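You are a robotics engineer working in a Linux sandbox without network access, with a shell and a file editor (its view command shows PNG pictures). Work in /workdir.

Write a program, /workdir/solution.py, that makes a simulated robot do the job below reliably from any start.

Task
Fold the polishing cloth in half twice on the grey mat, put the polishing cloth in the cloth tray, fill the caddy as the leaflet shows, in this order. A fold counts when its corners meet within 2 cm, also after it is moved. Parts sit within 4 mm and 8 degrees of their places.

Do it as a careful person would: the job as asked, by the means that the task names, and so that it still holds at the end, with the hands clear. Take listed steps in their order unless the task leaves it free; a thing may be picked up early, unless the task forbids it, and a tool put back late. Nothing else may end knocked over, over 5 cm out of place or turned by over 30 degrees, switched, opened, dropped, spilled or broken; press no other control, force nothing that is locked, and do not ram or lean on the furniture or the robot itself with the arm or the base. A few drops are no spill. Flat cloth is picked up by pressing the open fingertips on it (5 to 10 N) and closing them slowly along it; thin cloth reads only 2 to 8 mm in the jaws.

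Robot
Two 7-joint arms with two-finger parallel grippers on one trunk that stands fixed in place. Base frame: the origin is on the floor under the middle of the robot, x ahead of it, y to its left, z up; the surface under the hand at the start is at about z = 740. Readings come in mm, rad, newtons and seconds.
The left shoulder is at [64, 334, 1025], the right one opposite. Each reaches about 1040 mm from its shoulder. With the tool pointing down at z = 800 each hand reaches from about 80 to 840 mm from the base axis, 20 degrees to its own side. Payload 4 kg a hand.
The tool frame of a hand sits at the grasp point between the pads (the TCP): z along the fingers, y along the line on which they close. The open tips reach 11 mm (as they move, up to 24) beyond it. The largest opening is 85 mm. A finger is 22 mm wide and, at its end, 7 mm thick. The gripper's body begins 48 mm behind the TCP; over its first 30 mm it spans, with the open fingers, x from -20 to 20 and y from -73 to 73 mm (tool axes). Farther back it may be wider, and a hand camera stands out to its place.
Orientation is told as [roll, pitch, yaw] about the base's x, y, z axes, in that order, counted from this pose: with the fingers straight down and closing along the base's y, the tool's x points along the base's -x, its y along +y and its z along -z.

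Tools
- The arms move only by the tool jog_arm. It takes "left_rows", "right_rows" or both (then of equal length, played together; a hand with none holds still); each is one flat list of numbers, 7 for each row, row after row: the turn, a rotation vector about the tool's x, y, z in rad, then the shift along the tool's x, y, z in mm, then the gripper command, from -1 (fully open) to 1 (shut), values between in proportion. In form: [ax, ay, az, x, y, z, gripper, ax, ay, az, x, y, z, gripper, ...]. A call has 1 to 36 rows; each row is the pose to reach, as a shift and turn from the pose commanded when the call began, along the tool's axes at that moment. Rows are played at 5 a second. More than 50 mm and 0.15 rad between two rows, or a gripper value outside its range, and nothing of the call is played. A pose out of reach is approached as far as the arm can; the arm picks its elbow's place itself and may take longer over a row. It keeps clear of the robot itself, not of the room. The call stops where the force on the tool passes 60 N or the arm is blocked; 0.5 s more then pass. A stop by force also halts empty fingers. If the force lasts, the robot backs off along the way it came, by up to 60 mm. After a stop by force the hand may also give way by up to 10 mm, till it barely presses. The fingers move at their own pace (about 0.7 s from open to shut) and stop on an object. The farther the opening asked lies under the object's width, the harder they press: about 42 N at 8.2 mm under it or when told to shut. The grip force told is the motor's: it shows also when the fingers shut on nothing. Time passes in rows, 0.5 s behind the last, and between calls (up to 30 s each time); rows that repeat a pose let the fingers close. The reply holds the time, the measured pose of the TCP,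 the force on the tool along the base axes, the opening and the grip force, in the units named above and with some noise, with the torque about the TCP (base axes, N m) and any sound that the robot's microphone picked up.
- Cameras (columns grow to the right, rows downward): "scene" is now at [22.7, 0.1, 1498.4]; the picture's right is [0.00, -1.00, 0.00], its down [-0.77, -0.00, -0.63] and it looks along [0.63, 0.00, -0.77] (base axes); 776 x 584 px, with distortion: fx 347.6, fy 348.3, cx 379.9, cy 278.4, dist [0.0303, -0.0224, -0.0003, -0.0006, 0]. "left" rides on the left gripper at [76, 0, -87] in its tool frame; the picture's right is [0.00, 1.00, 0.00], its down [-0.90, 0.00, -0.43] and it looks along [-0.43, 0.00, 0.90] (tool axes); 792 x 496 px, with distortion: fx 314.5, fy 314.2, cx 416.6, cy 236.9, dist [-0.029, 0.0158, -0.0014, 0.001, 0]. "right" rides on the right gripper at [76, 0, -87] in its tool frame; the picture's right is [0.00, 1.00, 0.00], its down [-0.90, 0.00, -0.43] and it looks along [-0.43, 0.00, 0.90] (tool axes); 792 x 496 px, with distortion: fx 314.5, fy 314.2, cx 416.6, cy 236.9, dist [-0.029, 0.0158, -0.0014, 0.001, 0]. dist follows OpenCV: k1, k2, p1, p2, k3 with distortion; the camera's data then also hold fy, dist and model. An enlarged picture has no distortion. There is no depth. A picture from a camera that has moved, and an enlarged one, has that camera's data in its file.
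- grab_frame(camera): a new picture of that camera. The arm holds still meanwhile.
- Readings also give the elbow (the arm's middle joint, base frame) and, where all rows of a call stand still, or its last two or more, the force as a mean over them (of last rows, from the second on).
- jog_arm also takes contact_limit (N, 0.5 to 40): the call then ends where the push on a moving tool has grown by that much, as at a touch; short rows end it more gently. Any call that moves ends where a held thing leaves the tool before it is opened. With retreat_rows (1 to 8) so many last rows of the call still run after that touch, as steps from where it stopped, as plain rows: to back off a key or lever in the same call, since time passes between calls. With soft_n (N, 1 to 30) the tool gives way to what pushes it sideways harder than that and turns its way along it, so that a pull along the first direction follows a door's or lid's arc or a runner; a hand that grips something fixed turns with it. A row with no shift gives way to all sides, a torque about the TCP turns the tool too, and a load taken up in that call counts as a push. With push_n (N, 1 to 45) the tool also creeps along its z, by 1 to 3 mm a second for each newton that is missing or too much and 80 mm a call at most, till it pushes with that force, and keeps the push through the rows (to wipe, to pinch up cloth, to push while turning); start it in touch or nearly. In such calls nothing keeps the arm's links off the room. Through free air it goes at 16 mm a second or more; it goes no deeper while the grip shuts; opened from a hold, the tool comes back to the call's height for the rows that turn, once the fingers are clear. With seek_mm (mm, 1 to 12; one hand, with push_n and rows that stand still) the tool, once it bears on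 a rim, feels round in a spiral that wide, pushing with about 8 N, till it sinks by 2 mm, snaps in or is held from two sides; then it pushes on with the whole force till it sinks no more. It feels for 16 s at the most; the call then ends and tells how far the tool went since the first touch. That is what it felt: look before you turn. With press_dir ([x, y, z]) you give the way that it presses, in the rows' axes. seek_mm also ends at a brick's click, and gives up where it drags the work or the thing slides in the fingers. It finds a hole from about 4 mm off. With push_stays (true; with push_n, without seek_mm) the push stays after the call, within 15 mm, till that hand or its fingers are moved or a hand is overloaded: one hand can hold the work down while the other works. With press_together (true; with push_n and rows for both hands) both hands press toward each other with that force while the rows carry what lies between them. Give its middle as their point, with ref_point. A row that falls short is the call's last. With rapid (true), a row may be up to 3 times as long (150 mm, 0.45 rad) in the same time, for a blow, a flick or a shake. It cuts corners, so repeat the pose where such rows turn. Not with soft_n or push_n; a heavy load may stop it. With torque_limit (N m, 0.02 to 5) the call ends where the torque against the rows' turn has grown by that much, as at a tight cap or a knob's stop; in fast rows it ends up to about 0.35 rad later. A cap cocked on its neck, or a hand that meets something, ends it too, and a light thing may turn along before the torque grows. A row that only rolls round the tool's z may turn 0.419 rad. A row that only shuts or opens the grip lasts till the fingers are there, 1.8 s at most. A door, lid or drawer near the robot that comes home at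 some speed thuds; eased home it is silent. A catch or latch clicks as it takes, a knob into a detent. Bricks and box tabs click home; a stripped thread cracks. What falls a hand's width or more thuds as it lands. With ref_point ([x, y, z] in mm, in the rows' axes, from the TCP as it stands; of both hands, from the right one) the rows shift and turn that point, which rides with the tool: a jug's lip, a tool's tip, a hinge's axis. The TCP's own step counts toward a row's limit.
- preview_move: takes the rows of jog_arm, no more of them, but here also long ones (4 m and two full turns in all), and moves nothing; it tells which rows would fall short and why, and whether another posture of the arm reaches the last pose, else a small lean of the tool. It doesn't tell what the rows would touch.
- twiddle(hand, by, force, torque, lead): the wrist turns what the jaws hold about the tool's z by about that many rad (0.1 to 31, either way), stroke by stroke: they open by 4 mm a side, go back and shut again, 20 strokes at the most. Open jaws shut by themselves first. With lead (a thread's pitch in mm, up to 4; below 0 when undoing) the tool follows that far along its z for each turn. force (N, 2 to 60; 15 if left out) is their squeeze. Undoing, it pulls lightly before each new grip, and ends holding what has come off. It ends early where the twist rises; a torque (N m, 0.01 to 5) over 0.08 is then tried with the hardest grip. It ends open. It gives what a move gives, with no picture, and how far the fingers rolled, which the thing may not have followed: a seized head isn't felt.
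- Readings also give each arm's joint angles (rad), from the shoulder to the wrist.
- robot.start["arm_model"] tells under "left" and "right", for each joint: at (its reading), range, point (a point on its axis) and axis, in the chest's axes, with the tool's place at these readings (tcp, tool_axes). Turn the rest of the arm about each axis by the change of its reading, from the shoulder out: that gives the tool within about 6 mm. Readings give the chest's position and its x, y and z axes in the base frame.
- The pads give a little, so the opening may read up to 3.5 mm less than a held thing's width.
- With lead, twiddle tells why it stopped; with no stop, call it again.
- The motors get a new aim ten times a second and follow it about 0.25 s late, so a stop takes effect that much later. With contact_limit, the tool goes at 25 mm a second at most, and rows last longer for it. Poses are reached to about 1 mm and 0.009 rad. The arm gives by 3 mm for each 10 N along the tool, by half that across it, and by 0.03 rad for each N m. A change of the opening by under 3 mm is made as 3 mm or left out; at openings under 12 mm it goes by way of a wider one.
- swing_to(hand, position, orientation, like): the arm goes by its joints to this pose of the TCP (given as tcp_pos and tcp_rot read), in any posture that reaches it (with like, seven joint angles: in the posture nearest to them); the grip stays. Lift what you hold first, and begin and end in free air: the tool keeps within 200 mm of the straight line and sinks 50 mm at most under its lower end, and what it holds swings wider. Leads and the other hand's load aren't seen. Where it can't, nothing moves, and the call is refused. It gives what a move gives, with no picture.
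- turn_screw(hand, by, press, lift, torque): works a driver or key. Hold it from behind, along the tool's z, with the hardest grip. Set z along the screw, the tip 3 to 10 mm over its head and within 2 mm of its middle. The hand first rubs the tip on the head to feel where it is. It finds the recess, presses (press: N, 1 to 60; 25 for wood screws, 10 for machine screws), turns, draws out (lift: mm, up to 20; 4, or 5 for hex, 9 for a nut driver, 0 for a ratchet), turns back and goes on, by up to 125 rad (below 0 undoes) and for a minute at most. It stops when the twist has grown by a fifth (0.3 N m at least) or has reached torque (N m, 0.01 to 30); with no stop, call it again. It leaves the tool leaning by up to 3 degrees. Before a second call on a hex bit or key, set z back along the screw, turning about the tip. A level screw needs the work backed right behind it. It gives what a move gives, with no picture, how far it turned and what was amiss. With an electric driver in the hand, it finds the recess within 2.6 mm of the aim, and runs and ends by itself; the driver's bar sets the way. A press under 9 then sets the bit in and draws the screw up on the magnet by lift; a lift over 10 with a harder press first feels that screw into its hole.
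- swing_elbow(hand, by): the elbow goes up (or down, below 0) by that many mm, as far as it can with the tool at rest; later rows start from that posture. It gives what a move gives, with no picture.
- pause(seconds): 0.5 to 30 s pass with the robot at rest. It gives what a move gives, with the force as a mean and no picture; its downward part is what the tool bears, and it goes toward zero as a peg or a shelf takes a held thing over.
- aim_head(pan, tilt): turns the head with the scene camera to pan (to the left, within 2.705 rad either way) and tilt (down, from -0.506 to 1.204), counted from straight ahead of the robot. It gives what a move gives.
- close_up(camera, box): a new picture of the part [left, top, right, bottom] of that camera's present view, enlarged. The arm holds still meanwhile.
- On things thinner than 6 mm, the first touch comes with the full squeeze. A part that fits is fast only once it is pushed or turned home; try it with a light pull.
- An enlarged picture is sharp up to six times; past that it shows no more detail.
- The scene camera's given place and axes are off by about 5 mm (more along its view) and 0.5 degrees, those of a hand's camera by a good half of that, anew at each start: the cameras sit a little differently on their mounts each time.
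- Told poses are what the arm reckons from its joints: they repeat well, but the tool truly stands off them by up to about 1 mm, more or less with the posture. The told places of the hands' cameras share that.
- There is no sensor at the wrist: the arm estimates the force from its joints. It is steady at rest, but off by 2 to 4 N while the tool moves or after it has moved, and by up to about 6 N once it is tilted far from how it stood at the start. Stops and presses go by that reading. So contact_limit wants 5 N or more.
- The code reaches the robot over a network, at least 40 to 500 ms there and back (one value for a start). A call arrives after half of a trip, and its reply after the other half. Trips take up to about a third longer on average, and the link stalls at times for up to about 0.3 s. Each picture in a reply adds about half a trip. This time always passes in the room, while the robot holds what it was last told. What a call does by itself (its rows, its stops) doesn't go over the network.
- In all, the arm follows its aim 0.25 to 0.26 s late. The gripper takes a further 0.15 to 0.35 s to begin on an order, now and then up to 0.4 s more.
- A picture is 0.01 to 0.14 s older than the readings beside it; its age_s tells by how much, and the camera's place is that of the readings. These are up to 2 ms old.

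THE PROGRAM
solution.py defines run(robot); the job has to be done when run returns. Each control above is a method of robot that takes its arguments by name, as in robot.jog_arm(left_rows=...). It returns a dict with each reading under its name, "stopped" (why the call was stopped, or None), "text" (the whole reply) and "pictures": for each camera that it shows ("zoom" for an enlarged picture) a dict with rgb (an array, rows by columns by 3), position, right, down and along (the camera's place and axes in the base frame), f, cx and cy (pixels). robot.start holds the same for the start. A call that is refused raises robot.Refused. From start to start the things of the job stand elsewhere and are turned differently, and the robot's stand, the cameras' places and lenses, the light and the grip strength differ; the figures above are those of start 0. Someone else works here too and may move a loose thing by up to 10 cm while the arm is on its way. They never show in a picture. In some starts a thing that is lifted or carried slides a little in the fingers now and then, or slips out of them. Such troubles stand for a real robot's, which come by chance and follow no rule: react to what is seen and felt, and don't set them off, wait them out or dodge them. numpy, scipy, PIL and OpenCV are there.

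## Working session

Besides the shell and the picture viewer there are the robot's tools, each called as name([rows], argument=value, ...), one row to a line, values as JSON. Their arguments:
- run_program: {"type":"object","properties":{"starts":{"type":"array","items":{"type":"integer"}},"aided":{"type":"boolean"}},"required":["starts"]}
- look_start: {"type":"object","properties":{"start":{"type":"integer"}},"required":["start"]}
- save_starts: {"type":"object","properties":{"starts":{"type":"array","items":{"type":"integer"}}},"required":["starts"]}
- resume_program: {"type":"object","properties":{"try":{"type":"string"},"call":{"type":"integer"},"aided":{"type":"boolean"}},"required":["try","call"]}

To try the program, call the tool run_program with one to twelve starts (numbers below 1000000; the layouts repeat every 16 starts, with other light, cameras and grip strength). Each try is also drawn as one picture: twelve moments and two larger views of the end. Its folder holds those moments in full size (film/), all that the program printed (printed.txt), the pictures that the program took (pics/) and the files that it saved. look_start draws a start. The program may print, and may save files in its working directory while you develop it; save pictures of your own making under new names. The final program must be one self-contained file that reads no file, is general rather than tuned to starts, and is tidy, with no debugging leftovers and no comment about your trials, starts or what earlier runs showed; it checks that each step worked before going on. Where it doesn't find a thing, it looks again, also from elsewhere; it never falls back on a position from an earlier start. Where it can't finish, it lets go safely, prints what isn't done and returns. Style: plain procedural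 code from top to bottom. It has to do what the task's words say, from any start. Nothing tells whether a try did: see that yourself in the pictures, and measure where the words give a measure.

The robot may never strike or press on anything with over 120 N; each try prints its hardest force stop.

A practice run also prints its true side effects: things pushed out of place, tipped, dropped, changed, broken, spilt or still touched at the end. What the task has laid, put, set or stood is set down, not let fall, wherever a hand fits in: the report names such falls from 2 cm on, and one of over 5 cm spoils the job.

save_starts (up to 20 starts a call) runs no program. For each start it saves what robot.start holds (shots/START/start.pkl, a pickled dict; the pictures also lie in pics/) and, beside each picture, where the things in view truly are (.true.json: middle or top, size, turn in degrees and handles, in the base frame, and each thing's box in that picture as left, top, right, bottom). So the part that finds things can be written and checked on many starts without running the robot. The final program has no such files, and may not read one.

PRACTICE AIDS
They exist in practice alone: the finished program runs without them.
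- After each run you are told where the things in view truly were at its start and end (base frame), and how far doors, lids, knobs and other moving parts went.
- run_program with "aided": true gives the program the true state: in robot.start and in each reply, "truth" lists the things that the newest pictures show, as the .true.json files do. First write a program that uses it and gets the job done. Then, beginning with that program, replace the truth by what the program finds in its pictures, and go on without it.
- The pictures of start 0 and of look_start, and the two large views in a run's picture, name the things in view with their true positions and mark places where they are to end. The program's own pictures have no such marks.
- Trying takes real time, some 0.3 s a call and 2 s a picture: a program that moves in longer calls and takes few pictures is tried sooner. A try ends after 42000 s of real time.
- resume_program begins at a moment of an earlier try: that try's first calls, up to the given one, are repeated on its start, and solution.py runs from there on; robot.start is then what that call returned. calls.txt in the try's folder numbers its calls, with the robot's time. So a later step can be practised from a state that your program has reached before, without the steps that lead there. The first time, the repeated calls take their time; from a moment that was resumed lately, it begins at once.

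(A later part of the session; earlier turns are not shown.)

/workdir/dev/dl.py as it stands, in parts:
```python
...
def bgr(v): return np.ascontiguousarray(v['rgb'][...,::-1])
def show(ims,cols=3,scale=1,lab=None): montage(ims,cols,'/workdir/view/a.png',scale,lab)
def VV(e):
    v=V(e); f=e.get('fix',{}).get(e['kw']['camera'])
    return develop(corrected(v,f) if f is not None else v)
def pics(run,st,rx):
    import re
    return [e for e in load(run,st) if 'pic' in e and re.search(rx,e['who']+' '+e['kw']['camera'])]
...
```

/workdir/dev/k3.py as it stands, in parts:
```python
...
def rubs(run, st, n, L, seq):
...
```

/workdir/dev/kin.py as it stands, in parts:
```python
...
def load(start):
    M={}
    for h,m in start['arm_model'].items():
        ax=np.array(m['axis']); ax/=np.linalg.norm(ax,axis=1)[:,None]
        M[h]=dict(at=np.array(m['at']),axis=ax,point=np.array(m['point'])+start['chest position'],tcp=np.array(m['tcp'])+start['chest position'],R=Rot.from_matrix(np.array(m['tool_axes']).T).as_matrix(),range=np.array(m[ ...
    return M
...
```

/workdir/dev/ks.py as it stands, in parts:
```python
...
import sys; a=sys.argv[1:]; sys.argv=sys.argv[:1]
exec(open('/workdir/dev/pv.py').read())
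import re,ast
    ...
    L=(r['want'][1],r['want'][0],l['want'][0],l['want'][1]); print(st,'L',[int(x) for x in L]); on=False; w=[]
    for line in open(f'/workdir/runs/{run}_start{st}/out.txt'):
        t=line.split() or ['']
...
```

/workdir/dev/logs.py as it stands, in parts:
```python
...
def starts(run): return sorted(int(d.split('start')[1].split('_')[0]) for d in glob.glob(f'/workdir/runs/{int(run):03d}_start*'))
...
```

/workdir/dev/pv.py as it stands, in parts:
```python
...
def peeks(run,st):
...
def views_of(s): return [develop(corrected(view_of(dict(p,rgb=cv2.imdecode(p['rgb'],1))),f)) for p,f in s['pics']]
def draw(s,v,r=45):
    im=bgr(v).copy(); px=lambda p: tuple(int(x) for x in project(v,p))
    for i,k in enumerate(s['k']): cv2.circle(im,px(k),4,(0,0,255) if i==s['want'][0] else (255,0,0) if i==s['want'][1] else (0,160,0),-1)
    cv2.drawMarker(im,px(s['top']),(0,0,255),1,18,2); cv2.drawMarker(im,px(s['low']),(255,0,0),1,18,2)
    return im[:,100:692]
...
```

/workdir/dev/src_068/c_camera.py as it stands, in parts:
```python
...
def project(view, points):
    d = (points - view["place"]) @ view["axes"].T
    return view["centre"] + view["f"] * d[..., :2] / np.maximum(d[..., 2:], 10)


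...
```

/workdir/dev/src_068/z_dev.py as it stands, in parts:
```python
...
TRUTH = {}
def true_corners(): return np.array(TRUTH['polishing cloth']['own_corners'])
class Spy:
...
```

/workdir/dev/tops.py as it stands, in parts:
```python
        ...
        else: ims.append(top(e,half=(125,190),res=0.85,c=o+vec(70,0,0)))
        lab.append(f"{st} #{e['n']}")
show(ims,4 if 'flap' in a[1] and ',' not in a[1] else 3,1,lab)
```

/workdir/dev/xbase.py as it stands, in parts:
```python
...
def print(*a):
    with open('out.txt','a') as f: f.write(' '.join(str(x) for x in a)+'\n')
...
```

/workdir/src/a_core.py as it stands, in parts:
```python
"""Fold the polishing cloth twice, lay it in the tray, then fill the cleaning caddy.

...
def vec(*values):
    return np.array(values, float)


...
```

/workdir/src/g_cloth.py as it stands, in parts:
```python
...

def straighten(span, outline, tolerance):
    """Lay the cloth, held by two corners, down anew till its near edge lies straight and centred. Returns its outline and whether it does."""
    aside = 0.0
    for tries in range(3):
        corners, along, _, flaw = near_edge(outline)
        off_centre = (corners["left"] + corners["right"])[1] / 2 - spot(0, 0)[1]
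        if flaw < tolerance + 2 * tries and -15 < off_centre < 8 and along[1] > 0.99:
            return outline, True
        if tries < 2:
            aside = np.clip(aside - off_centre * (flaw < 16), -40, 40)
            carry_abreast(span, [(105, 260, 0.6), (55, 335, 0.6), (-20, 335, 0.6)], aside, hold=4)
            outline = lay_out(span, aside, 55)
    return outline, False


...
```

```bash
cd /workdir; cat > dev/rubs.py <<'E'
# rubs.py RUN.. : what each 4-layer rub round did to L0..L3
import sys; a=sys.argv[1:]; sys.argv=sys.argv[:1]
exec(open('/workdir/dev/pv.py').read())
import ast
for run in a:
  for st in starts(run):
    P=peeks(run,st); S=[s for s in P if s['k'] is not None and s['layers']==2]
    if not S: continue
    l=[s for s in S if s['side']==1][-1]; r=[s for s in S if s['side']==-1][-1]
    L=[r['want'][1],r['want'][0],l['want'][0],l['want'][1]]
    Q=[s for s in P if s['layers']==4]; i=-1; w=[]; prev=None
    for line in open(f'/workdir/runs/{run}_start{st}/out.txt'):
        t=line.split() or ['']
        if t[0]=='P' and t[2]=='4':
            i+=1; s=Q[i]; k=s['k'][L]
            if prev is not None and prev['hand']==s['hand']:
                d=(k-prev['k'][L]).astype(int); pk=prev['k'][L]
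                print(run,st,s['hand'][0],' '.join(w),'| L3',d[3].tolist(),'L2',d[2,:2].tolist(),'L1',d[1,:2].tolist(),'L0',d[0,:2].tolist(),'| was L3',(pk[3]-pk[0]).astype(int).tolist(),'L2',(pk[2]-pk[0])[:2].astype(int).tolist(),'err',np.round(prev['top']-pk[3])[:2].astype(int).tolist())
            prev=s; w=[]
        elif t[0]=='rub': w.append(str(np.round(ast.literal_eval(t[3])[:2]).astype(int).tolist()).replace(' ',''))
        elif t[0]=='F' and w and w[-1][0]=='[': w.append('F'+t[1][:4])
        elif t[0]=='pin': w.append('pin')
E
python3 dev/rubs.py 067 068; for s in 1427 1436 1438 1428; do echo == $s; grep '^P . 2\|^errors\|^rub\|^moved\|^K once\|^K flat\|^K left\|^depth\|^corner' runs/068_start$s/out.txt | sed '/^depth/q' | sed 's/ rel .*\]\] / /' | cut -c1-170; grep '^K left\|^K down' runs/068_start$s/out.txt; done
```

```text
067 1412 r [0,5] F-0.4 pin [-6,0] F-1.4 | L3 [-10, -9, -13] L2 [0, 0] L1 [0, -2] L0 [0, 0] | was L3 [9, 3, 35] L2 [2, -8] err [0, -9]
067 1413 r pin [-6,-18] F2.20 | L3 [-7, 19, 0] L2 [0, 1] L1 [0, 0] L0 [0, 0] | was L3 [5, 10, 8] L2 [-2, 11] err [-3, 1]
067 1413 r [1,-33] F1.70 | L3 [-2, -6, 1] L2 [-2, -2] L1 [0, 0] L0 [0, 0] | was L3 [-2, 29, 8] L2 [-2, 12] err [-2, -1]
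067 1413 r [1,-30] F3.00 | L3 [4, -28, 3] L2 [2, -19] L1 [2, -8] L0 [0, -2] | was L3 [-4, 23, 9] L2 [-4, 10] err [-2, -1]
067 1415 r [1,7] F1.10 | L3 [-1, 1, -1] L2 [0, -1] L1 [0, -1] L0 [0, 0] | was L3 [0, -14, 7] L2 [-1, -5] err [-1, 1]
067 1417 r pin [-8,-8] F0.90 | L3 [-5, 0, -6] L2 [-2, -3] L1 [0, -1] L0 [0, 0] | was L3 [3, -4, 24] L2 [3, -1] err [2, 6]
067 1419 r pin [0,-7] F1.40 | L3 [-1, -1, -3] L2 [-1, 0] L1 [1, 1] L0 [0, 0] | was L3 [-5, -2, 19] L2 [-2, -2] err [0, 4]
067 1419 l [-2,-14] F-1.2 | L3 [-5, -12, -7] L2 [-3, -5] L1 [1, 1] L0 [1, 0] | was L3 [1, 13, 22] L2 [5, 1] err [3, 7]
067 1420 r [0,17] F1.20 | L3 [-8, 15, 0] L2 [-2, 4] L1 [0, -1] L0 [0, 0] | was L3 [-1, -28, 13] L2 [-18, -18] err [-1, 0]
067 1420 l [0,9] F1.10 [-13,0] F-0.5 | L3 [-12, 5, -1] L2 [-1, 0] L1 [-1, 0] L0 [-1, 1] | was L3 [-7, -1, 13] L2 [-22, 1] err [0, -4]
067 1423 r [-2,33] F2.10 pin [-24,-1] F1.50 | L3 [-29, 35, 1] L2 [-16, 34] L1 [-7, 2] L0 [-2, 3] | was L3 [31, -36, 13] L2 [16, -12] err [-4, 6]
068 1425 l [-4,-21] F0.30 | L3 [-3, -10, 1] L2 [0, -3] L1 [0, 0] L0 [0, 0] | was L3 [4, 25, 10] L2 [1, 4] err [0, 0]
068 1425 l [0,-11] F0.20 | L3 [0, -7, 2] L2 [-1, 0] L1 [-1, 0] L0 [0, 0] | was L3 [1, 15, 11] L2 [1, 1] err [0, 1]
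068 1426 r pin [-8,-10] F0.30 | L3 [-8, 4, -2] L2 [0, 4] L1 [-1, 2] L0 [-1, 4] | was L3 [5, -4, 14] L2 [-4, -3] err [1, 1]
068 1426 r [0,-12] F1.00 | L3 [-1, -6, -1] L2 [-1, -5] L1 [-1, -1] L0 [0, 0] | was L3 [-2, -4, 12] L2 [-3, -3] err [-1, 1]
068 1427 r pin [0,-18] F0.30 | L3 [-3, 2, -1] L2 [1, 0] L1 [-4, -2] L0 [0, 0] | was L3 [-1, 9, 14] L2 [4, -12] err [-2, 2]
068 1427 r [1,-17] F-0.1 | L3 [-1, -1, 0] L2 [0, -1] L1 [-1, -1] L0 [0, 0] | was L3 [-4, 11, 13] L2 [5, -12] err [-3, 0]
068 1427 r [4,0] F1.00 [1,-17] F2.90 | L3 [2, -18, -1] L2 [3, -15] L1 [1, -3] L0 [0, 0] | was L3 [-5, 10, 13] L2 [5, -13] err [-3, 0]
068 1428 l [0,12] F-0.7 [-16,0] F-0.2 | L3 [-13, 3, -2] L2 [-2, 1] L1 [-2, 0] L0 [-1, 0] | was L3 [20, -10, 8] L2 [30, -23] err [-3, 1]
068 1430 r pin [-11,-11] F1.20 | L3 [-11, -5, 0] L2 [-4, -3] L1 [-1, 0] L0 [0, 0] | was L3 [10, 2, 9] L2 [3, -2] err [0, 2]
068 1430 l [5,0] F1.30 [0,-23] F1.70 | L3 [3, -25, -2] L2 [2, -18] L1 [-1, -5] L0 [-1, 0] | was L3 [-5, 28, 9] L2 [1, 3] err [0, 0]
068 1431 r pin [0,-7] F0.40 | L3 [-1, 0, -1] L2 [0, -1] L1 [-1, -1] L0 [0, 0] | was L3 [-3, -1, 13] L2 [0, 2] err [-2, 4]
068 1434 r [4,0] F-0.2 pin [0,-15] F0.60 | L3 [1, -2, -1] L2 [-1, -1] L1 [-1, 0] L0 [0, 0] | was L3 [-5, 11, 11] L2 [3, 5] err [0, 0]
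068 1434 r [0,-13] F-0.2 | L3 [-2, -3, 0] L2 [-1, -2] L1 [-1, -1] L0 [-1, 0] | was L3 [-4, 9, 10] L2 [2, 4] err [1, 2]
068 1434 r [4,0] F1.00 [0,-9] F1.70 | L3 [5, -10, 1] L2 [0, -5] L1 [0, -1] L0 [0, 0] | was L3 [-5, 6, 10] L2 [2, 2] err [1, 1]
068 1434 l [-8,0] F-0.7 | L3 [-6, -4, 0] L2 [-4, 1] L1 [0, 0] L0 [0, 0] | was L3 [10, 0, 12] L2 [10, -8] err [1, -1]
068 1436 r [6,-2] F1.10 pin [-3,-11] F1.00 | L3 [0, -4, 0] L2 [0, 0] L1 [0, 0] L0 [0, 0] | was L3 [2, -2, 11] L2 [-12, 1] err [-10, 3]
068 1436 l [-8,0] F-2.7 | L3 [-9, 2, 1] L2 [-1, -1] L1 [0, 0] L0 [0, 0] | was L3 [-6, -3, 9] L2 [-17, -5] err [1, 0]
068 1438 r pin [2,-18] F1.40 | L3 [-1, 0, 0] L2 [0, 0] L1 [0, 0] L0 [0, 0] | was L3 [-10, 14, 10] L2 [-4, -6] err [0, 0]
068 1438 r [2,-16] F1.30 | L3 [1, -13, -2] L2 [-2, -5] L1 [-1, 0] L0 [0, 0] | was L3 [-11, 14, 10] L2 [-4, -6] err [0, -1]
068 1438 l [5,0] F0.00 [0,-9] F1.90 | L3 [-1, -1, 0] L2 [0, -1] L1 [0, 1] L0 [0, 0] | was L3 [-12, 14, 9] L2 [-8, -1] err [-1, 0]
068 1438 l [5,0] F1.50 [0,-8] F1.50 | L3 [4, -4, -1] L2 [3, -3] L1 [0, -1] L0 [0, 0] | was L3 [-13, 13, 9] L2 [-8, -2] err [0, 0]
068 1439 r pin [-6,-22] F1.00 | L3 [-8, 17, -3] L2 [-1, -7] L1 [1, 1] L0 [0, 0] | was L3 [3, 12, 10] L2 [4, 13] err [0, 3]
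068 1439 r [1,-32] F-1.0 | L3 [0, -18, 3] L2 [-2, -14] L1 [0, 1] L0 [0, 0] | was L3 [-5, 29, 7] L2 [3, 6] err [1, -1]
068 1439 r [0,-18] F4.50 | L3 [2, -19, 2] L2 [4, -16] L1 [3, -14] L0 [0, 0] | was L3 [-5, 11, 13] L2 [1, -8] err [2, 0]
== 1427
K flat [[261,160,63],[262,-120,57],[-0,-156,1],[-22,157,1]] 70.00 414.50
moved left [-1,-1,0] 32
moved right [-1,-0,0] 32
P l 2 [-20,155,7] [-24,159] err [0.74,0.03,-2] [-1.51,2.53] mem [-4.51,-5.97] [0, 3] 315
P r 2 [9,-142,7] [-8,-158] err [7,-5,4] [-4.01,-0.97] mem [3.49,-0.97] [1, 2] 315
errors [-1.71,-0.43,0] [-15,-17,0]
rub right [32,-114,0] [-15,-16,0]
P l 2 [-24,150,7] [-23,156] err [0.49,0.28,-2] [-1.51,1.53] mem [-2.51,4.53] [0, 3] 314
P r 2 [-14,-150,7] [-12,-161] err [-2.51,-0.97,1] [-3.01,-1.97] mem [-0.01,1.03] [1, 2] 314
errors [3.54,1.32,0] [5,-12,0]
K once [[-24,150,9],[-11,-149,6],[-8,-159,1],[-21,155,1]] 17.00 314.30
depth 142.74 -2.00
K left [[-11,153,2],[-11,-149,6],[-8,-159,1],[-9,154,1]] 33.00 313.00
K down [[-1,-110,35],[-16,-138,8],[-9,-159,1],[-0,-90,24]] 37.00 73.30
== 1436
K flat [[26,156,16],[262,121,50],[262,-151,52],[-13,-157,1]] 61.00 394.10
moved left [23,2,0] 32
moved right [-2,4,0] 32
P l 2 [71,116,7] [41,154] err [12,-8,-1] [-2.37,-2.45] mem [11,-0] [1, 0] 316
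P r 2 [12,-158,6] [-15,-155] err [-6.87,-5.7,3] [-0.37,-0.95] mem [0.63,1.55] [2, 3] 316
errors [-29,33,0] [-26,2,0]
rub left [91,85,0] [-29,33,0] right [43,-139,0] [-25,6,-0]
P l 2 [14,141,7] [39,156] err [-2.12,-5.2,4] [-1.37,-0.95] mem [0.63,-3.45] [1, 0] 311
P r 2 [-14,-149,7] [-26,-147] err [-10,-4,4] [-0.37,-0.45] mem [11,-8] [2, 3] 311
errors [26,10,0] [13,-9,0]
rub left [117,96,0] [29,-6,0] right [86,-149,0] [18,-4,0]
rub left [56,106,0] [3,13,0]
P l 2 [47,157,7] [58,164] err [-4,-7,-8] [-1.87,1.55] mem [-20,-6] [1, 0] 319
P r 2 [-16,-134,7] [-18,-147] err [-1.62,-0.45,4] [-0.37,-0.45] mem [3,-8] [2, 3] 319
errors [-18,-13,0] [0,-14,0]
rub right [96,-136,0] [4.08,-0.9,0]
rub left [77,133,0] [-14,3,0] right [17,-116,0] [-4,-18,0]
P l 2 [28,157,7] [39,156] err [-6.87,-4.95,-3] [-19,-6] mem [-19,-6] [1, 0] 318
P r 2 [-18,-140,7] [-18,-147] err [0.13,0.05,6] [-0.37,-0.45] mem [-0.37,-0.45] [2, 3] 318
errors [11,-6,0] [2,-9,0]
rub left [131,112,0] [16,-4,0] right [94,-142,0] [5.37,-1.18,0]
rub right [16,-121,0] [-1.54,-6.99,0]
P l 2 [38,152,7] [58,162] err [-6.12,-5.45,-3] [-1.87,1.05] mem [-20,-5] [1, 0] 318
P r 2 [-17,-145,7] [-14,-150] err [-0.37,0.05,6] [-0.37,-0.95] mem [-4.37,1.55] [2, 3] 318
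errors [20,5,0] [4.88,-6.32,0]
rub left [141,107,0] [24,-5,0] right [95,-147,0] [8,-2,0]
rub left [76,117,0] [1.37,6.19,0]
P l 2 [66,159,7] [69,163] err [-5.87,-4.45,-4] [-2.37,0.55] mem [-14,0] [1, 0] 321
P r 2 [-12,-135,6] [-14,-146] err [7,-4,5] [-0.37,0.05] mem [-0.37,-3.95] [2, 3] 321
errors [3.47,-1.46,0] [-1,-12,0]
K once [[71,162,1],[72,163,11],[-19,-131,1],[-14,-146,1]] 22.00 320.90
depth 153.66 -2.00
K left [[96,161,1],[95,165,10],[-16,-120,1],[-12,-138,1]] 34.00 321.50
K down [[37,-68,24],[38,-69,39],[-15,-118,1],[-12,-138,1]] 39.00 93.30
== 1438
K flat [[264,-143,59],[263,139,57],[-14,158,1],[6,-155,4]] 70.00 413.80
moved left [-7,-3,0] 32
moved right [12,-1,0] 32
P l 2 [-15,163,5] [-22,157] err [-1.34,0.79,4] [-2.09,1.79] mem [-3.09,1.29] [1, 2] 317
P r 2 [20,-119,7] [16,-155] err [4,21,4] [-0.09,-1.21] mem [-1.09,0.29] [0, 3] 317
errors [-4,-11,0] [-2,-36,0]
rub left [13,141,0] [-5.27,-0.65,0] right [42,-91,0] [-2,-39,0]
P l 2 [-25,155,7] [-22,155] err [-1.09,-0.21,3] [-2.09,-0.21] mem [-2.09,1.79] [1, 2] 312
P r 2 [5,-151,7] [14,-156] err [-15,-1,4] [-0.59,-0.71] mem [0.91,-0.21] [0, 3] 312
errors [5.73,-4.83,0] [12,-6,0]
rub left [87,146,0] [6.58,0.81,-0] right [111,-116,0] [14,2,-0]
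rub right [38,-121,0] [1,-7,-0]
P l 2 [-23,155,7] [-22,155] err [-2.09,1.54,3] [-2.09,-0.46] mem [-2.09,-0.21] [1, 2] 313
P r 2 [11,-155,7] [14,-155] err [-16,-1,4] [-4.59,1.04] mem [-4.59,0.29] [0, 3] 313
errors [3.73,-4.83,0] [5.71,-0.61,0]
K once [[27,-154,3],[-21,153,4],[-20,155,1],[19,-156,1]] 17.00 313.40
depth 149.88 -1.27
K left [[27,-152,3],[-1,156,3],[-7,158,1],[19,-155,1]] 35.00 314.10
K down [[25,-138,3],[32,-80,34],[22,-77,36],[19,-155,4]] 47.00 84.40
== 1428
K flat [[40,158,1],[7,-142,10],[260,-168,65],[256,89,73]] 73.00 398.50
moved left [6,11,0] 32
moved right [25,14,0] 32
P l 2 [36,171,7] [43,168] err [-0.34,-2.02,-5] [-2.84,-1.27] mem [-2.84,-1.27] [3, 0] 310
P r 2 [22,-127,7] [36,-127] err [0.66,1.73,3] [5,10] mem [5.16,1.73] [2, 1] 310
errors [10,-8,0] [17,-1,0]
rub left [145,147,0] [13,-0,0] right [132,-108,0] [22,-0,0]
rub right [64,-103,0] [-0.12,-5.24,0]
P l 2 [41,168,7] [44,171] err [1,-1,-8] [-1.84,2.23] mem [-2.84,-1.27] [3, 0] 308
P r 2 [17,-133,7] [36,-127] err [-0.59,1.73,1] [5,12] mem [5,12] [2, 1] 308
errors [5,-1.67,0] [21,5,0]
rub left [150,143,0] [6.55,-0.15,0] right [128,-114,0] [27,-1,0]
P l 2 [42,159,7] [44,170] err [-1,-3,-12] [-1.34,1.23] mem [-1.84,2.23] [3, 0] 313
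P r 2 [44,-142,7] [44,-127] err [0.66,1.48,1] [14,10] mem [5,10] [2, 1] 313
errors [4,6.08,0] [2,14,0]
rub left [152,135,0] [5.02,-0.12,0]
rub left [71,133,0] [0,12,0]
P l 2 [44,172,5] [44,170] err [-4,-3,-12] [-0.34,0.23] mem [-0.34,0.23] [3, 0] 312
P r 2 [30,-131,7] [44,-127] err [0.91,0.98,0] [14,10] mem [14,10] [2, 1] 312
errors [2.25,-6.42,0] [17,3,0]
rub right [140,-111,0] [22,-1,0]
P l 2 [42,164,7] [43,171] err [-3,-1,-11] [-1.84,1.23] mem [-0.34,0.23] [3, 0] 313
P r 2 [48,-141,7] [30,-135] err [0.66,1.48,1] [-1.84,1.73] mem [13,10] [2, 1] 313
errors [2.5,2.08,0] [-16,5,0]
rub left [70,138,0] [0.1,4.25,0] right [75,-116,0] [-17,0,-0]
P l 2 [43,163,4] [44,173] err [-5,-3,-15] [-1.84,1.23] mem [-2.84,-0.77] [3, 0] 313
P r 2 [32,-139,7] [32,-135] err [0.41,1.73,0] [14,-1] mem [12,-1] [2, 1] 313
errors [2.75,5.33,0] [2.1,3.07,0]
K once [[46,172,1],[18,-134,8],[32,-141,7],[48,166,19]] 19.00 313.40
depth 145.56 6.26
K left [[61,176,1],[20,-132,8],[33,-139,7],[60,171,14]] 33.00 316.30
K down [[62,-76,49],[20,-132,8],[30,-134,8],[56,-109,56]] 56.00 81.10
```

```bash
cd /workdir; cat > dev/y1.py <<'E'
# y1.py RUN.. : inner sheet offsets through fold 2
import sys; a=sys.argv[1:]; sys.argv=sys.argv[:1]
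exec(open('/workdir/dev/pv.py').read())
import ast
for run in a:
  for st in starts(run):
    S=[s for s in peeks(run,st) if s['k'] is not None and s['layers']==2]
    if not S: continue
    l=[s for s in S if s['side']==1][-1]; r=[s for s in S if s['side']==-1][-1]
    L=[r['want'][1],r['want'][0],l['want'][0],l['want'][1]]; K={}; W=[]
    for line in open(f'/workdir/runs/{run}_start{st}/out.txt'):
        t=line.split() or ['']
        if t[0]=='K' and len(t)>2:
            if t[1]=='once': K={}; W=[]
            K[t[1]]=np.array(ast.literal_eval(t[2]),float)[L]
        if t[0]=='W' and t[1]=='2': W.append(t[2][:-1])
        if t[0]=='depth': by=t[2]
    if 'down' not in K or 'tray' not in K: continue
    d=lambda n,i,j: (K[n][i]-K[n][j])[:2].astype(int).tolist()
    f=lambda v:'(%3d,%3d)'%tuple(v)
    print(run,st,'L1 once',f(d('once',1,0)),'left',f(d('left',1,0)),'down',f(d('down',1,0)),'iron',f(d('flap',1,0)),'| L2-3 once',f(d('once',2,3)),'left',f(d('left',2,3)),'iron',f(d('flap',2,3)),'| L3 iron',f(d('flap',3,0)),'by',by[:4],'W',*W,'end',round(cdist(K['tray'],K['tray']).max()))
E
python3 dev/y1.py 064 067 068
```

```text
067 1412 L1 once (  3,  5) left (  3,  5) down (  3,  8) iron (  0,  3) | L2-3 once ( -1,-10) left (  0, -5) iron ( -7,-11) | L3 iron (  9,  3) by 3.88 W 6.7 4.5 end 23
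067 1413 L1 once (  3, -6) left (  3, -6) down (  3, -4) iron (  2, -4) | L2-3 once ( -3, -5) left ( -4, -7) iron ( -7,  1) | L3 iron (  5, 10) by 3.21 W 12.4 4.8 end 13
067 1415 L1 once (  4,  0) left (  4,  0) down (  2,  7) iron ( -1,  1) | L2-3 once (  1, -6) left (  2, -5) iron ( -1,  9) | L3 iron (  0,-14) by 2.43 W 8.4 3.1 end 11
067 1416 L1 once (  6, -4) left (  6, -4) down (  6, -3) iron (  2, -3) | L2-3 once (  0, -8) left ( -2, -7) iron (  4, -3) | L3 iron ( -3, -1) by 3.75 W 11.2 6.5 end 17
067 1417 L1 once (  5, -1) left (  5, -1) down (  4,  4) iron (  6,  7) | L2-3 once ( -1,-10) left ( -3,-10) iron (  0,  3) | L3 iron (  3, -4) by 4.51 W 12.1 12.4 end 24
067 1419 L1 once (  6,  4) left (  6,  4) down (  5,  7) iron (  6,  7) | L2-3 once (  3, -8) left ( -2, -7) iron (  3,  0) | L3 iron ( -5, -2) by -0.1 W 7.5 4.8 end 19
067 1420 L1 once (  3, -5) left (  3, -5) down (  3, -3) iron (  0, -5) | L2-3 once ( -2,-10) left ( -8, -6) iron (-17, 10) | L3 iron ( -1,-28) by 5.85 W 4.8 3.3 end 23
067 1421 L1 once (  2,  4) left (  2,  4) down (  0, 11) iron ( -2,  7) | L2-3 once (  2, -5) left (  4, -3) iron (  0,  4) | L3 iron (  0, -4) by -0.8 W 6.7 4.0 end 15
067 1423 L1 once (  2,  4) left (  3,  6) down (  2,  9) iron (  5,  3) | L2-3 once (  4,-10) left ( 17, -5) iron (-15, 24) | L3 iron ( 31,-36) by 3.10 W 5.5 3.2 end 21
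068 1424 L1 once (  4,  1) left (  4,  2) down (  2,  6) iron ( -1,  3) | L2-3 once (  1, -4) left (  0, -1) iron (  6, -2) | L3 iron ( -8, -9) by 1.79 W 6.8 3.6 end 14
068 1425 L1 once (  1,  2) left (  1,  3) down (  1,  3) iron (  0, -1) | L2-3 once ( -5, -9) left ( -4, -8) iron ( -4,  8) | L3 iron (  0, -3) by 4.03 W 12.0 4.7 end 15
068 1426 L1 once (  2,  5) left (  2,  7) down (  3, 11) iron ( -3,  7) | L2-3 once ( -1, -5) left ( -1, -4) iron ( -9,  1) | L3 iron (  5, -4) by 0.07 W 10.4 4.1 end 12
068 1427 L1 once ( -3, 10) left ( -3, 10) down ( -7, 21) iron ( -5, 19) | L2-3 once ( -3, -5) left ( -2, -1) iron (  5,-21) | L3 iron ( -1,  9) by -2.0 W 7.7 4.1 end 34
068 1428 L1 once ( 14, -7) left ( 13, -7) down ( 10, -2) iron (  7, -4) | L2-3 once (  2, -6) left ( -1, -5) iron ( 16,  8) | L3 iron ( 14,-19) by 6.26 W 4.8 2.4 3.2 end 37
068 1430 L1 once ( -2, -1) left ( -2,  1) down ( -5,  6) iron ( -5,  3) | L2-3 once (  1,  1) left (  3,  2) iron ( -7, -4) | L3 iron ( 10,  2) by -1.7 W 5.0 5.8 end 20
068 1431 L1 once ( -2,  8) left ( -2,  8) down ( -4, 15) iron ( -7,  9) | L2-3 once (  3, -2) left (  4,  0) iron (  3,  3) | L3 iron ( -3, -1) by -1.1 W 9.6 5.6 end 15
068 1433 L1 once (  4,  6) left (  4,  6) down (  3,  9) iron ( -2,  4) | L2-3 once ( -3, -5) left ( -2, -4) iron ( -2,  0) | L3 iron ( -2,  0) by 0.09 W 8.0 11.2 end 15
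068 1434 L1 once (  0,  2) left (  0,  3) down ( -2,  8) iron ( -4,  8) | L2-3 once (  5,  2) left (  5,  0) iron (  8, -6) | L3 iron ( -5, 11) by -1.1 W 10.4 3.2 end 13
068 1436 L1 once ( -5, 15) left ( -4, 18) down ( -3, 20) iron (-12, 25) | L2-3 once (  1,  1) left ( -1,  4) iron (-14,  3) | L3 iron (  2, -2) by -2.0 W 4.1 11.2 end 30
068 1438 L1 once (  8,  2) left (  8,  3) down (  6, 17) iron ( -2, 17) | L2-3 once ( -1, -2) left (  6, -2) iron (  6,-20) | L3 iron (-10, 14) by -1.2 W 8.1 7.1 end 23
068 1439 L1 once (  5,  6) left (  5,  6) down (  4,  6) iron (  7,  7) | L2-3 once ( -3, -6) left ( -4, -4) iron (  1,  1) | L3 iron (  3, 12) by -0.9 W 11.5 4.8 end 19
```

```bash
cd /workdir; for s in 1428 1436; do echo == $s; sed '/^K flat/q' runs/068_start$s/out.txt | grep '^edge\|^W\|^taut\|^tip\|LOST' | cut -c1-90 | uniq; done; cat dev/sv.py; cat > /tmp/c.py <<'E'
import sys; sys.argv=sys.argv[:1]
exec(open('/workdir/dev/pv.py').read())
ims=[]
for st in (1428,1436):
    P=pics('068',st,'cloth_outline'); k=[i for i,e in enumerate(P) if 'fold_once' in e['who']][0]
    for e in P[k-1:k+1]:
        im=bgr(VV(e)); ims.append(cv2.resize(im,(592,496)))
    S=[s for s in peeks('068',st) if s['layers']==2 and s['side']==(-1 if st==1428 else 1)][0]
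    ims+=[draw(S,v) for v in views_of(S)]
show(ims,4,0.66)
E
python3 /tmp/c.py
```

```text
== 1428
W 1 2.00
W 1 5.60
edge [24,100,0] [-13,-97,0] [22,15,57]
tip right [-13,-97,0] [0.8,0.6,0] 15.18
W 1 2.40
taut 260.62 364.65 [-1.5, -2.5, -0.5] [-0.2, 3.1, -1.1]
edge [-4,21,0] [84,-73,0] [9,28,93]
tip left [-4,21,0] [0.99,-0.1,0] 2.59
W 1 1.60
taut 258.86 282.99 [-3.0, -2.6, -1.5] [0.0, 2.1, -0.2]
edge [-2,128,0] [-2,-174,0] [19,1,7]
edge [-1,128,0] [-1,-178,0] [20,1,5]
edge [-3,124,0] [-1,-179,0] [21,2,6]
edge [-1,127,0] [-1,-179,0] [21,2,5]
W 1 2.80 1.60
taut 262.85 269.43 [-1.4, -3.9, 0.2] [1.1, 1.5, 0.2]
edge [36,194,0] [14,-112,0] [4,11,4]
edge [37,157,0] [11,-149,0] [4,10,4]
== 1436
W 1 6.00
W 1 4.80
edge [46,-0,0] [83,-100,0] [9,14,104]
tip right [41,24,0] [0.78,-0.63,0] 8.55
W 1 7.10
taut 183.51 283.09 [0.8, -2.2, -0.1] [-0.2, 1.0, -0.1]
edge [171,208,0] [36,-50,0] [17,5,12]
tip left [38,-52,0] [0.86,0.5,0] 3.74
W 1 2.40
taut 207.17 267.84 [-1.5, -0.9, -0.5] [-0.7, 0.0, -1.9]
edge [-16,114,0] [40,-76,0] [2,17,58]
tip right [-16,114,0] [0.79,-0.61,0] 2.24
W 1 1.50
taut 238.24 276.21 [-1.5, -2.2, -2.6] [-1.2, -0.2, 1.3]
edge [31,168,0] [-13,-143,0] [8,2,0]
edge [33,161,0] [-12,-152,0] [8,3,1]
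edge [31,154,0] [-12,-156,0] [9,2,1]
# sv.py RUN:ST.. REGEX scale cols : pictures of experiments (hand views turned upright)
import sys; a=sys.argv[1:]; sys.argv=sys.argv[:1]
exec(open('/workdir/dev/dl.py').read())
ims=[];lab=[]
for s in a[0].split(','):
    run,st=s.split(':')
    for e in pics(run,int(st),a[1]):
        v=V(e); im=bgr(v)
        if v['axes'][1][2]>0: im=np.ascontiguousarray(im[::-1,::-1])
        ims.append(im); lab.append(f"{s} #{e['n']}")
show(ims,int(a[3]),float(a[2]),lab)
```

View /workdir/view/a.png

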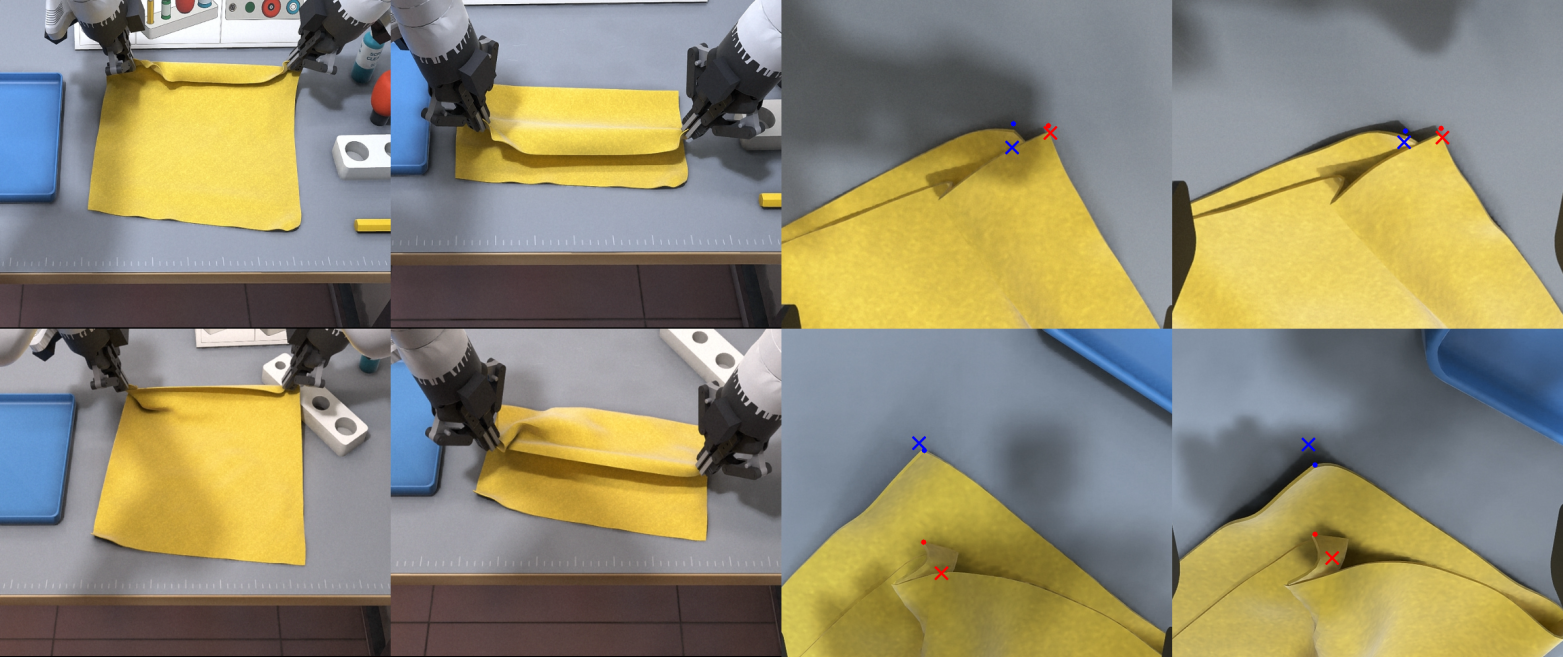

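```bash
cd /workdir; cat > dev/y2.py <<'E'
# y2.py RUN.. : fold-1 landing against what follows
import sys; a=sys.argv[1:]; sys.argv=sys.argv[:1]
exec(open('/workdir/dev/pv.py').read())
import ast
for run in a:
  for st in starts(run):
    S=[s for s in peeks(run,st) if s['k'] is not None and s['layers']==2]
    if not S: continue
    l=[s for s in S if s['side']==1][-1]; r=[s for s in S if s['side']==-1][-1]
    L=[r['want'][1],r['want'][0],l['want'][0],l['want'][1]]; K={}; W=[]
    for line in open(f'/workdir/runs/{run}_start{st}/out.txt'):
        t=line.split() or ['']
        if t[0]=='K' and len(t)>2 and t[1] not in K: K[t[1]]=np.array(ast.literal_eval(t[2]),float)[L]
        if t[0]=='taut' and 'flat' not in K: taut=float(t[2])
        if t[0]=='edge' and 'flat' not in K: flaw=t[3]
    if 'down' not in K: continue
    K['land']=S[0]['k'][L]
    d=lambda n,i,j: (K[n][i]-K[n][j])[:2].astype(int).tolist()
    f=lambda v:'(%3d,%3d)'%tuple(v)
    e=[e for e in load(run,st) if 'fold_once' in e['who'] and 'left_tcp_pos' in e['r']][0]['r']
    print(run,st,'L0',[int(x) for x in L[:1]],'skew %3d'%d('flat',3,0)[0],'land R',f(d('land',1,0)),'L',f(d('land',2,3)),'| once R',f(d('once',1,0)),'L',f(d('once',2,3)),'| down',f(d('down',1,0)),'n',len(S)//2,'taut',int(taut),'W',e['left_gripper_width'],e['right_gripper_width'],flaw,'end',round(cdist(K['tray'],K['tray']).max()) if 'tray' in K else '-')
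E
python3 dev/y2.py 064 067 068
```

```text
067 1408 L0 [1] skew  21 land R (-43, 25) L (  7, 12) | once R ( -1, -7) L ( 11,-22) | down ( -2, -4) n 4 taut 288 W 2.8 3.2 [1,15,5] end -
067 1412 L0 [2] skew -37 land R (  7,  4) L ( -1,-10) | once R (  3,  5) L ( -1,-10) | down (  3,  8) n 3 taut 307 W 1.1 2.5 [1.17,1.37,1.9] end 23
067 1413 L0 [2] skew -12 land R (  4, -9) L (  3,-12) | once R (  3, -6) L ( -3, -5) | down (  3, -4) n 2 taut 280 W 2.0 2.4 [4.15,2.98,3.76] end 13
067 1415 L0 [2] skew -32 land R (  9,  0) L (  2,-11) | once R (  4,  0) L (  1, -6) | down (  2,  7) n 2 taut 308 W 1.6 2.5 [2.19,2.18,1.13] end 11
067 1416 L0 [2] skew -10 land R ( 11, -6) L (  0,-11) | once R (  6, -4) L (  0, -8) | down (  6, -3) n 2 taut 291 W 1.7 2.7 [3.61,1.9,3.4] end 17
067 1417 L0 [2] skew   2 land R ( 10, -1) L (  5, -7) | once R (  5, -1) L ( -1,-10) | down (  4,  4) n 3 taut 278 W 1.9 2.5 [8,7,5] end 24
067 1419 L0 [2] skew -18 land R (  8,  4) L (  3, -7) | once R (  6,  4) L (  3, -8) | down (  5,  7) n 2 taut 283 W 1.5 2.5 [1.45,1.98,1.71] end 19
067 1420 L0 [0] skew   4 land R (  4,-14) L ( 10,-14) | once R (  3, -5) L ( -2,-10) | down (  3, -3) n 4 taut 301 W 2.4 2.4 [7,4,5] end 23
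067 1421 L0 [2] skew  -8 land R (  2,  2) L ( -7,-12) | once R (  2,  4) L (  2, -5) | down (  0, 11) n 2 taut 278 W 1.6 2.4 [4.82,1.77,0.42] end 15
067 1423 L0 [2] skew -15 land R ( 14,  2) L (  5,-11) | once R (  2,  4) L (  4,-10) | down (  2,  9) n 3 taut 282 W 1.5 2.0 [3.43,4.98,2.68] end 21
068 1424 L0 [2] skew -23 land R ( 14,  0) L ( -5,-12) | once R (  4,  1) L (  1, -4) | down (  2,  6) n 2 taut 281 W 1.6 2.0 [5.58,1.59,1] end 14
068 1425 L0 [2] skew -24 land R (  6, 20) L ( 12,  3) | once R (  1,  2) L ( -5, -9) | down (  1,  3) n 4 taut 280 W 1.6 2.3 [2.22,2.3,2.99] end 15
068 1426 L0 [2] skew   3 land R ( -8, 45) L ( 12, 18) | once R (  2,  5) L ( -1, -5) | down (  3, 11) n 4 taut 269 W 2.0 2.7 [4.07,0.74,2.5] end 12
068 1427 L0 [2] skew -22 land R (  6, 21) L (  2, -2) | once R ( -3, 10) L ( -3, -5) | down ( -7, 21) n 2 taut 281 W 1.5 3.2 [3.25,3.7,1.96] end 34
068 1428 L0 [1] skew  33 land R (-10,  8) L (-10,  4) | once R ( 14, -7) L (  2, -6) | down ( 10, -2) n 6 taut 269 W 2.8 1.6 [4,10,4] end 37
068 1430 L0 [0] skew  -2 land R ( -2,-10) L (  8,-10) | once R ( -2, -1) L (  1,  1) | down ( -5,  6) n 3 taut 275 W 1.4 2.5 [4.38,4.01,5.5] end 20
068 1431 L0 [2] skew -20 land R ( 10,  4) L ( -5,-11) | once R ( -2,  8) L (  3, -2) | down ( -4, 15) n 3 taut 277 W 1.6 2.4 [2.29,3.33,0.68] end 15
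068 1433 L0 [2] skew -26 land R (  0, 15) L (  7,  5) | once R (  4,  6) L ( -3, -5) | down (  3,  9) n 4 taut 280 W 1.5 2.4 [2.64,5.23,2.27] end 15
068 1434 L0 [2] skew -29 land R (  3, -4) L (-10,-13) | once R (  0,  2) L (  5,  2) | down ( -2,  8) n 3 taut 287 W 1.6 2.3 [4.52,3.75,2.32] end 13
068 1436 L0 [3] skew  39 land R ( 34,  1) L ( 16,-32) | once R ( -5, 15) L (  1,  1) | down ( -3, 20) n 6 taut 276 W 2.0 1.5 [9,2,1] end 30
068 1438 L0 [3] skew -20 land R (  0, 14) L (  6,  7) | once R (  8,  2) L ( -1, -2) | down (  6, 17) n 3 taut 280 W 1.9 1.6 [1.09,5.17,1.21] end 23
068 1439 L0 [2] skew -22 land R (  8,  8) L ( -1, -1) | once R (  5,  6) L ( -3, -6) | down (  4,  6) n 3 taut 278 W 1.5 2.5 [4.3,3.32,1.5] end 19
```

```bash
cd /workdir; for r in 067_start1408 067_start1410 067_start1420 068_start1430 068_start1438 068_start1426 068_start1424; do echo == $r; sed '/^K flat/q' runs/$r/out.txt | grep '^edge\|^W\|^taut\|^tip\|LOST' | cut -c1-70 | sed 's/^\(taut [0-9]*\)\.[0-9]* \([0-9]*\).*/\1 \2/; s/,0\]/]/g' | uniq | head -22 | tr '\n' ';' ; echo; done; cat > /tmp/c.py <<'E'
import sys; sys.argv=sys.argv[:1]
exec(open('/workdir/dev/pv.py').read())
import pickle
ims=[];lab=[]
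for run,st in (('067',1408),('067',1420),('068',1428),('068',1430),('068',1436),('068',1438)):
    P=[e for e in pics(run,st,'cloth_outline') if 'straighten' not in e['who']]
    for e in P[:4]:
        v=VV(e); im=bgr(v).copy(); k=[t for t in e['r'].get('truth',[]) if 'polishing' in t['name']]
        for i,c in enumerate(k[0]['own_corners'] if k else []): cv2.putText(im,str(i),tuple(int(x) for x in project(v,vec(*c))),0,0.9,(0,0,255),2)
        if e is P[0]: h,w=im.shape[:2]; im=im[h//5:h*4//5,w//5:w*4//5]
        ims.append(cv2.resize(im,(400,300))); lab.append(f"{st} #{e['n']}")
show(ims[:12],4,0.95,lab[:12]); import shutil; shutil.copy('/workdir/view/a.png','/workdir/view/b.png'); show(ims[12:],4,0.95,lab[12:])
E
python3 /tmp/c.py
```

```text
== 067_start1408
W 1 4.40;W 1 6.80;edge [74,105] [2,-79] [9,5,59];tip right [4,-82] [0.86,0.51] 4.75;W 1 2.80;taut 247 361;edge [24,44] [255,-184] [1,29,5];tip left [24,44] [0.99,-0.13] 0.96;W 1 1.60;LOST the cloth slipped ['left'];W 1 8.00;taut 262 312;edge [46,-8] [121,-127] [2,28,87];tip left [46,-10] [0.98,-0.21] 2.39;W 1 2.80;taut 218 286;edge [79,10] [180,-170] [1,10,54];tip right [77,8] [0.95,-0.31] 0.91;W 1 2.00;taut 202 257;edge [49,147] [9,-145] [5,17,10];edge [49,146] [9,-145] [5,15,11];
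== 067_start1410
W 1 2.40;W 1 10.00;edge [-4,109] [6,-94] [8,5,56];tip right [-4,85] [0.97,-0.25] 2.04;W 1 2.00;taut 218 265;edge [80,136] [6,-52] [14,6,56];tip left [6,-52] [0.94,0.35] 5.55;W 1 1.50;taut 228 279;edge [-13,128] [47,-88] [3,13,45];tip right [43,-87] [0.65,0.76] 13.11;W 1 2.70;taut 274 346;edge [229,174] [245,-206] [37,84,33];tip left [49,-16] [0.96,-0.26] 5.41;W 1 1.50;taut 192 269;edge [37,-6] [199,-174] [24,7,41];tip right [45,12] [0.89,-0.45] 23.56;W 1 2.40;taut 219 283;
== 067_start1420
W 1 6.80;W 1 4.40;edge [62,67] [75,-109] [19,6,69];tip right [18,-7] [0.97,0.24] 17.25;W 1 0.90;W 1 0.00;W 1 2.00;taut 188 249;edge [140,79] [52,-40] [26,23,83];tip left [55,-43] [0.91,0.42] 21.74;W 1 3.30;taut 187 250;edge [8,129] [-1,-130] [2,9,28];tip right [1,-132] [0.61,0.79] 6.70;W 1 2.40;taut 320 408;edge [24,44] [24,-16] [26,27,128];tip left [-5,15] [1,-0.01] 1.09;W 1 2.40;taut 269 301;edge [-10,150] [-14,-154] [7,4,5];
== 068_start1430
W 1 2.50;W 1 3.20;edge [111,124] [28,-16] [8,7,76];tip right [32,-20] [0.91,0.42] 5.89;W 1 2.50;taut 197 317;edge [282,211] [319,-165] [59,48,31];tip left [192,79] [0.95,-0.31] 17.95;W 1 2.50;taut 193 209;edge [115,196] [77,-33] [70,3,41];tip right [72,-30] [0.89,0.46] 2.67;W 1 1.40;taut 192 251;edge [96,96] [244,-93] [23,27,37];tip left [92,87] [1,-0.02] 9.33;W 1 1.40;taut 245 287;edge [-13,143] [4,-151] [3,21,10];edge [-18,144] [5,-153] [1,21,9];edge [-15,144] [5,-154] [3,21,8];edge [-17,144] [5,-154] [3,21,8];
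== 068_start1438
W 1 2.80;W 1 4.30;edge [42,100] [-11,-49] [9,27,78];tip right [40,99] [0.7,-0.71] 8.69;W 1 1.60;taut 186 305;edge [109,128] [29,-16] [18,6,75];tip left [29,-16] [0.96,0.27] 6.08;W 1 1.90;taut 234 280;edge [-16,159] [3,-153] [1.09,5.17,1.21];
== 068_start1426
W 1 2.40;W 1 6.80;edge [90,85] [25,-69] [12,5,74];tip right [25,-69] [0.93,0.36] 4.79;W 1 2.70;taut 223 344;edge [48,68] [118,-91] [22,27,71];tip left [34,39] [1,-0.04] 15.44;W 1 2.00;taut 244 269;edge [1,170] [-0,-139] [5.28,0.97,3];edge [1,154] [1,-156] [4.07,0.74,2.5];
== 068_start1424
W 1 2.00;W 1 5.60;edge [80,102] [-6,-58] [11,5,67];tip right [-6,-58] [0.96,0.26] 4.69;W 1 2.00;taut 243 359;edge [244,223] [251,-178] [24,18,43];tip left [39,57] [1,-0.08] 1.56;W 1 1.60;taut 260 281;edge [-22,133] [2,-178] [8,2,2];edge [-23,152] [2,-160] [5.58,1.59,1];
```

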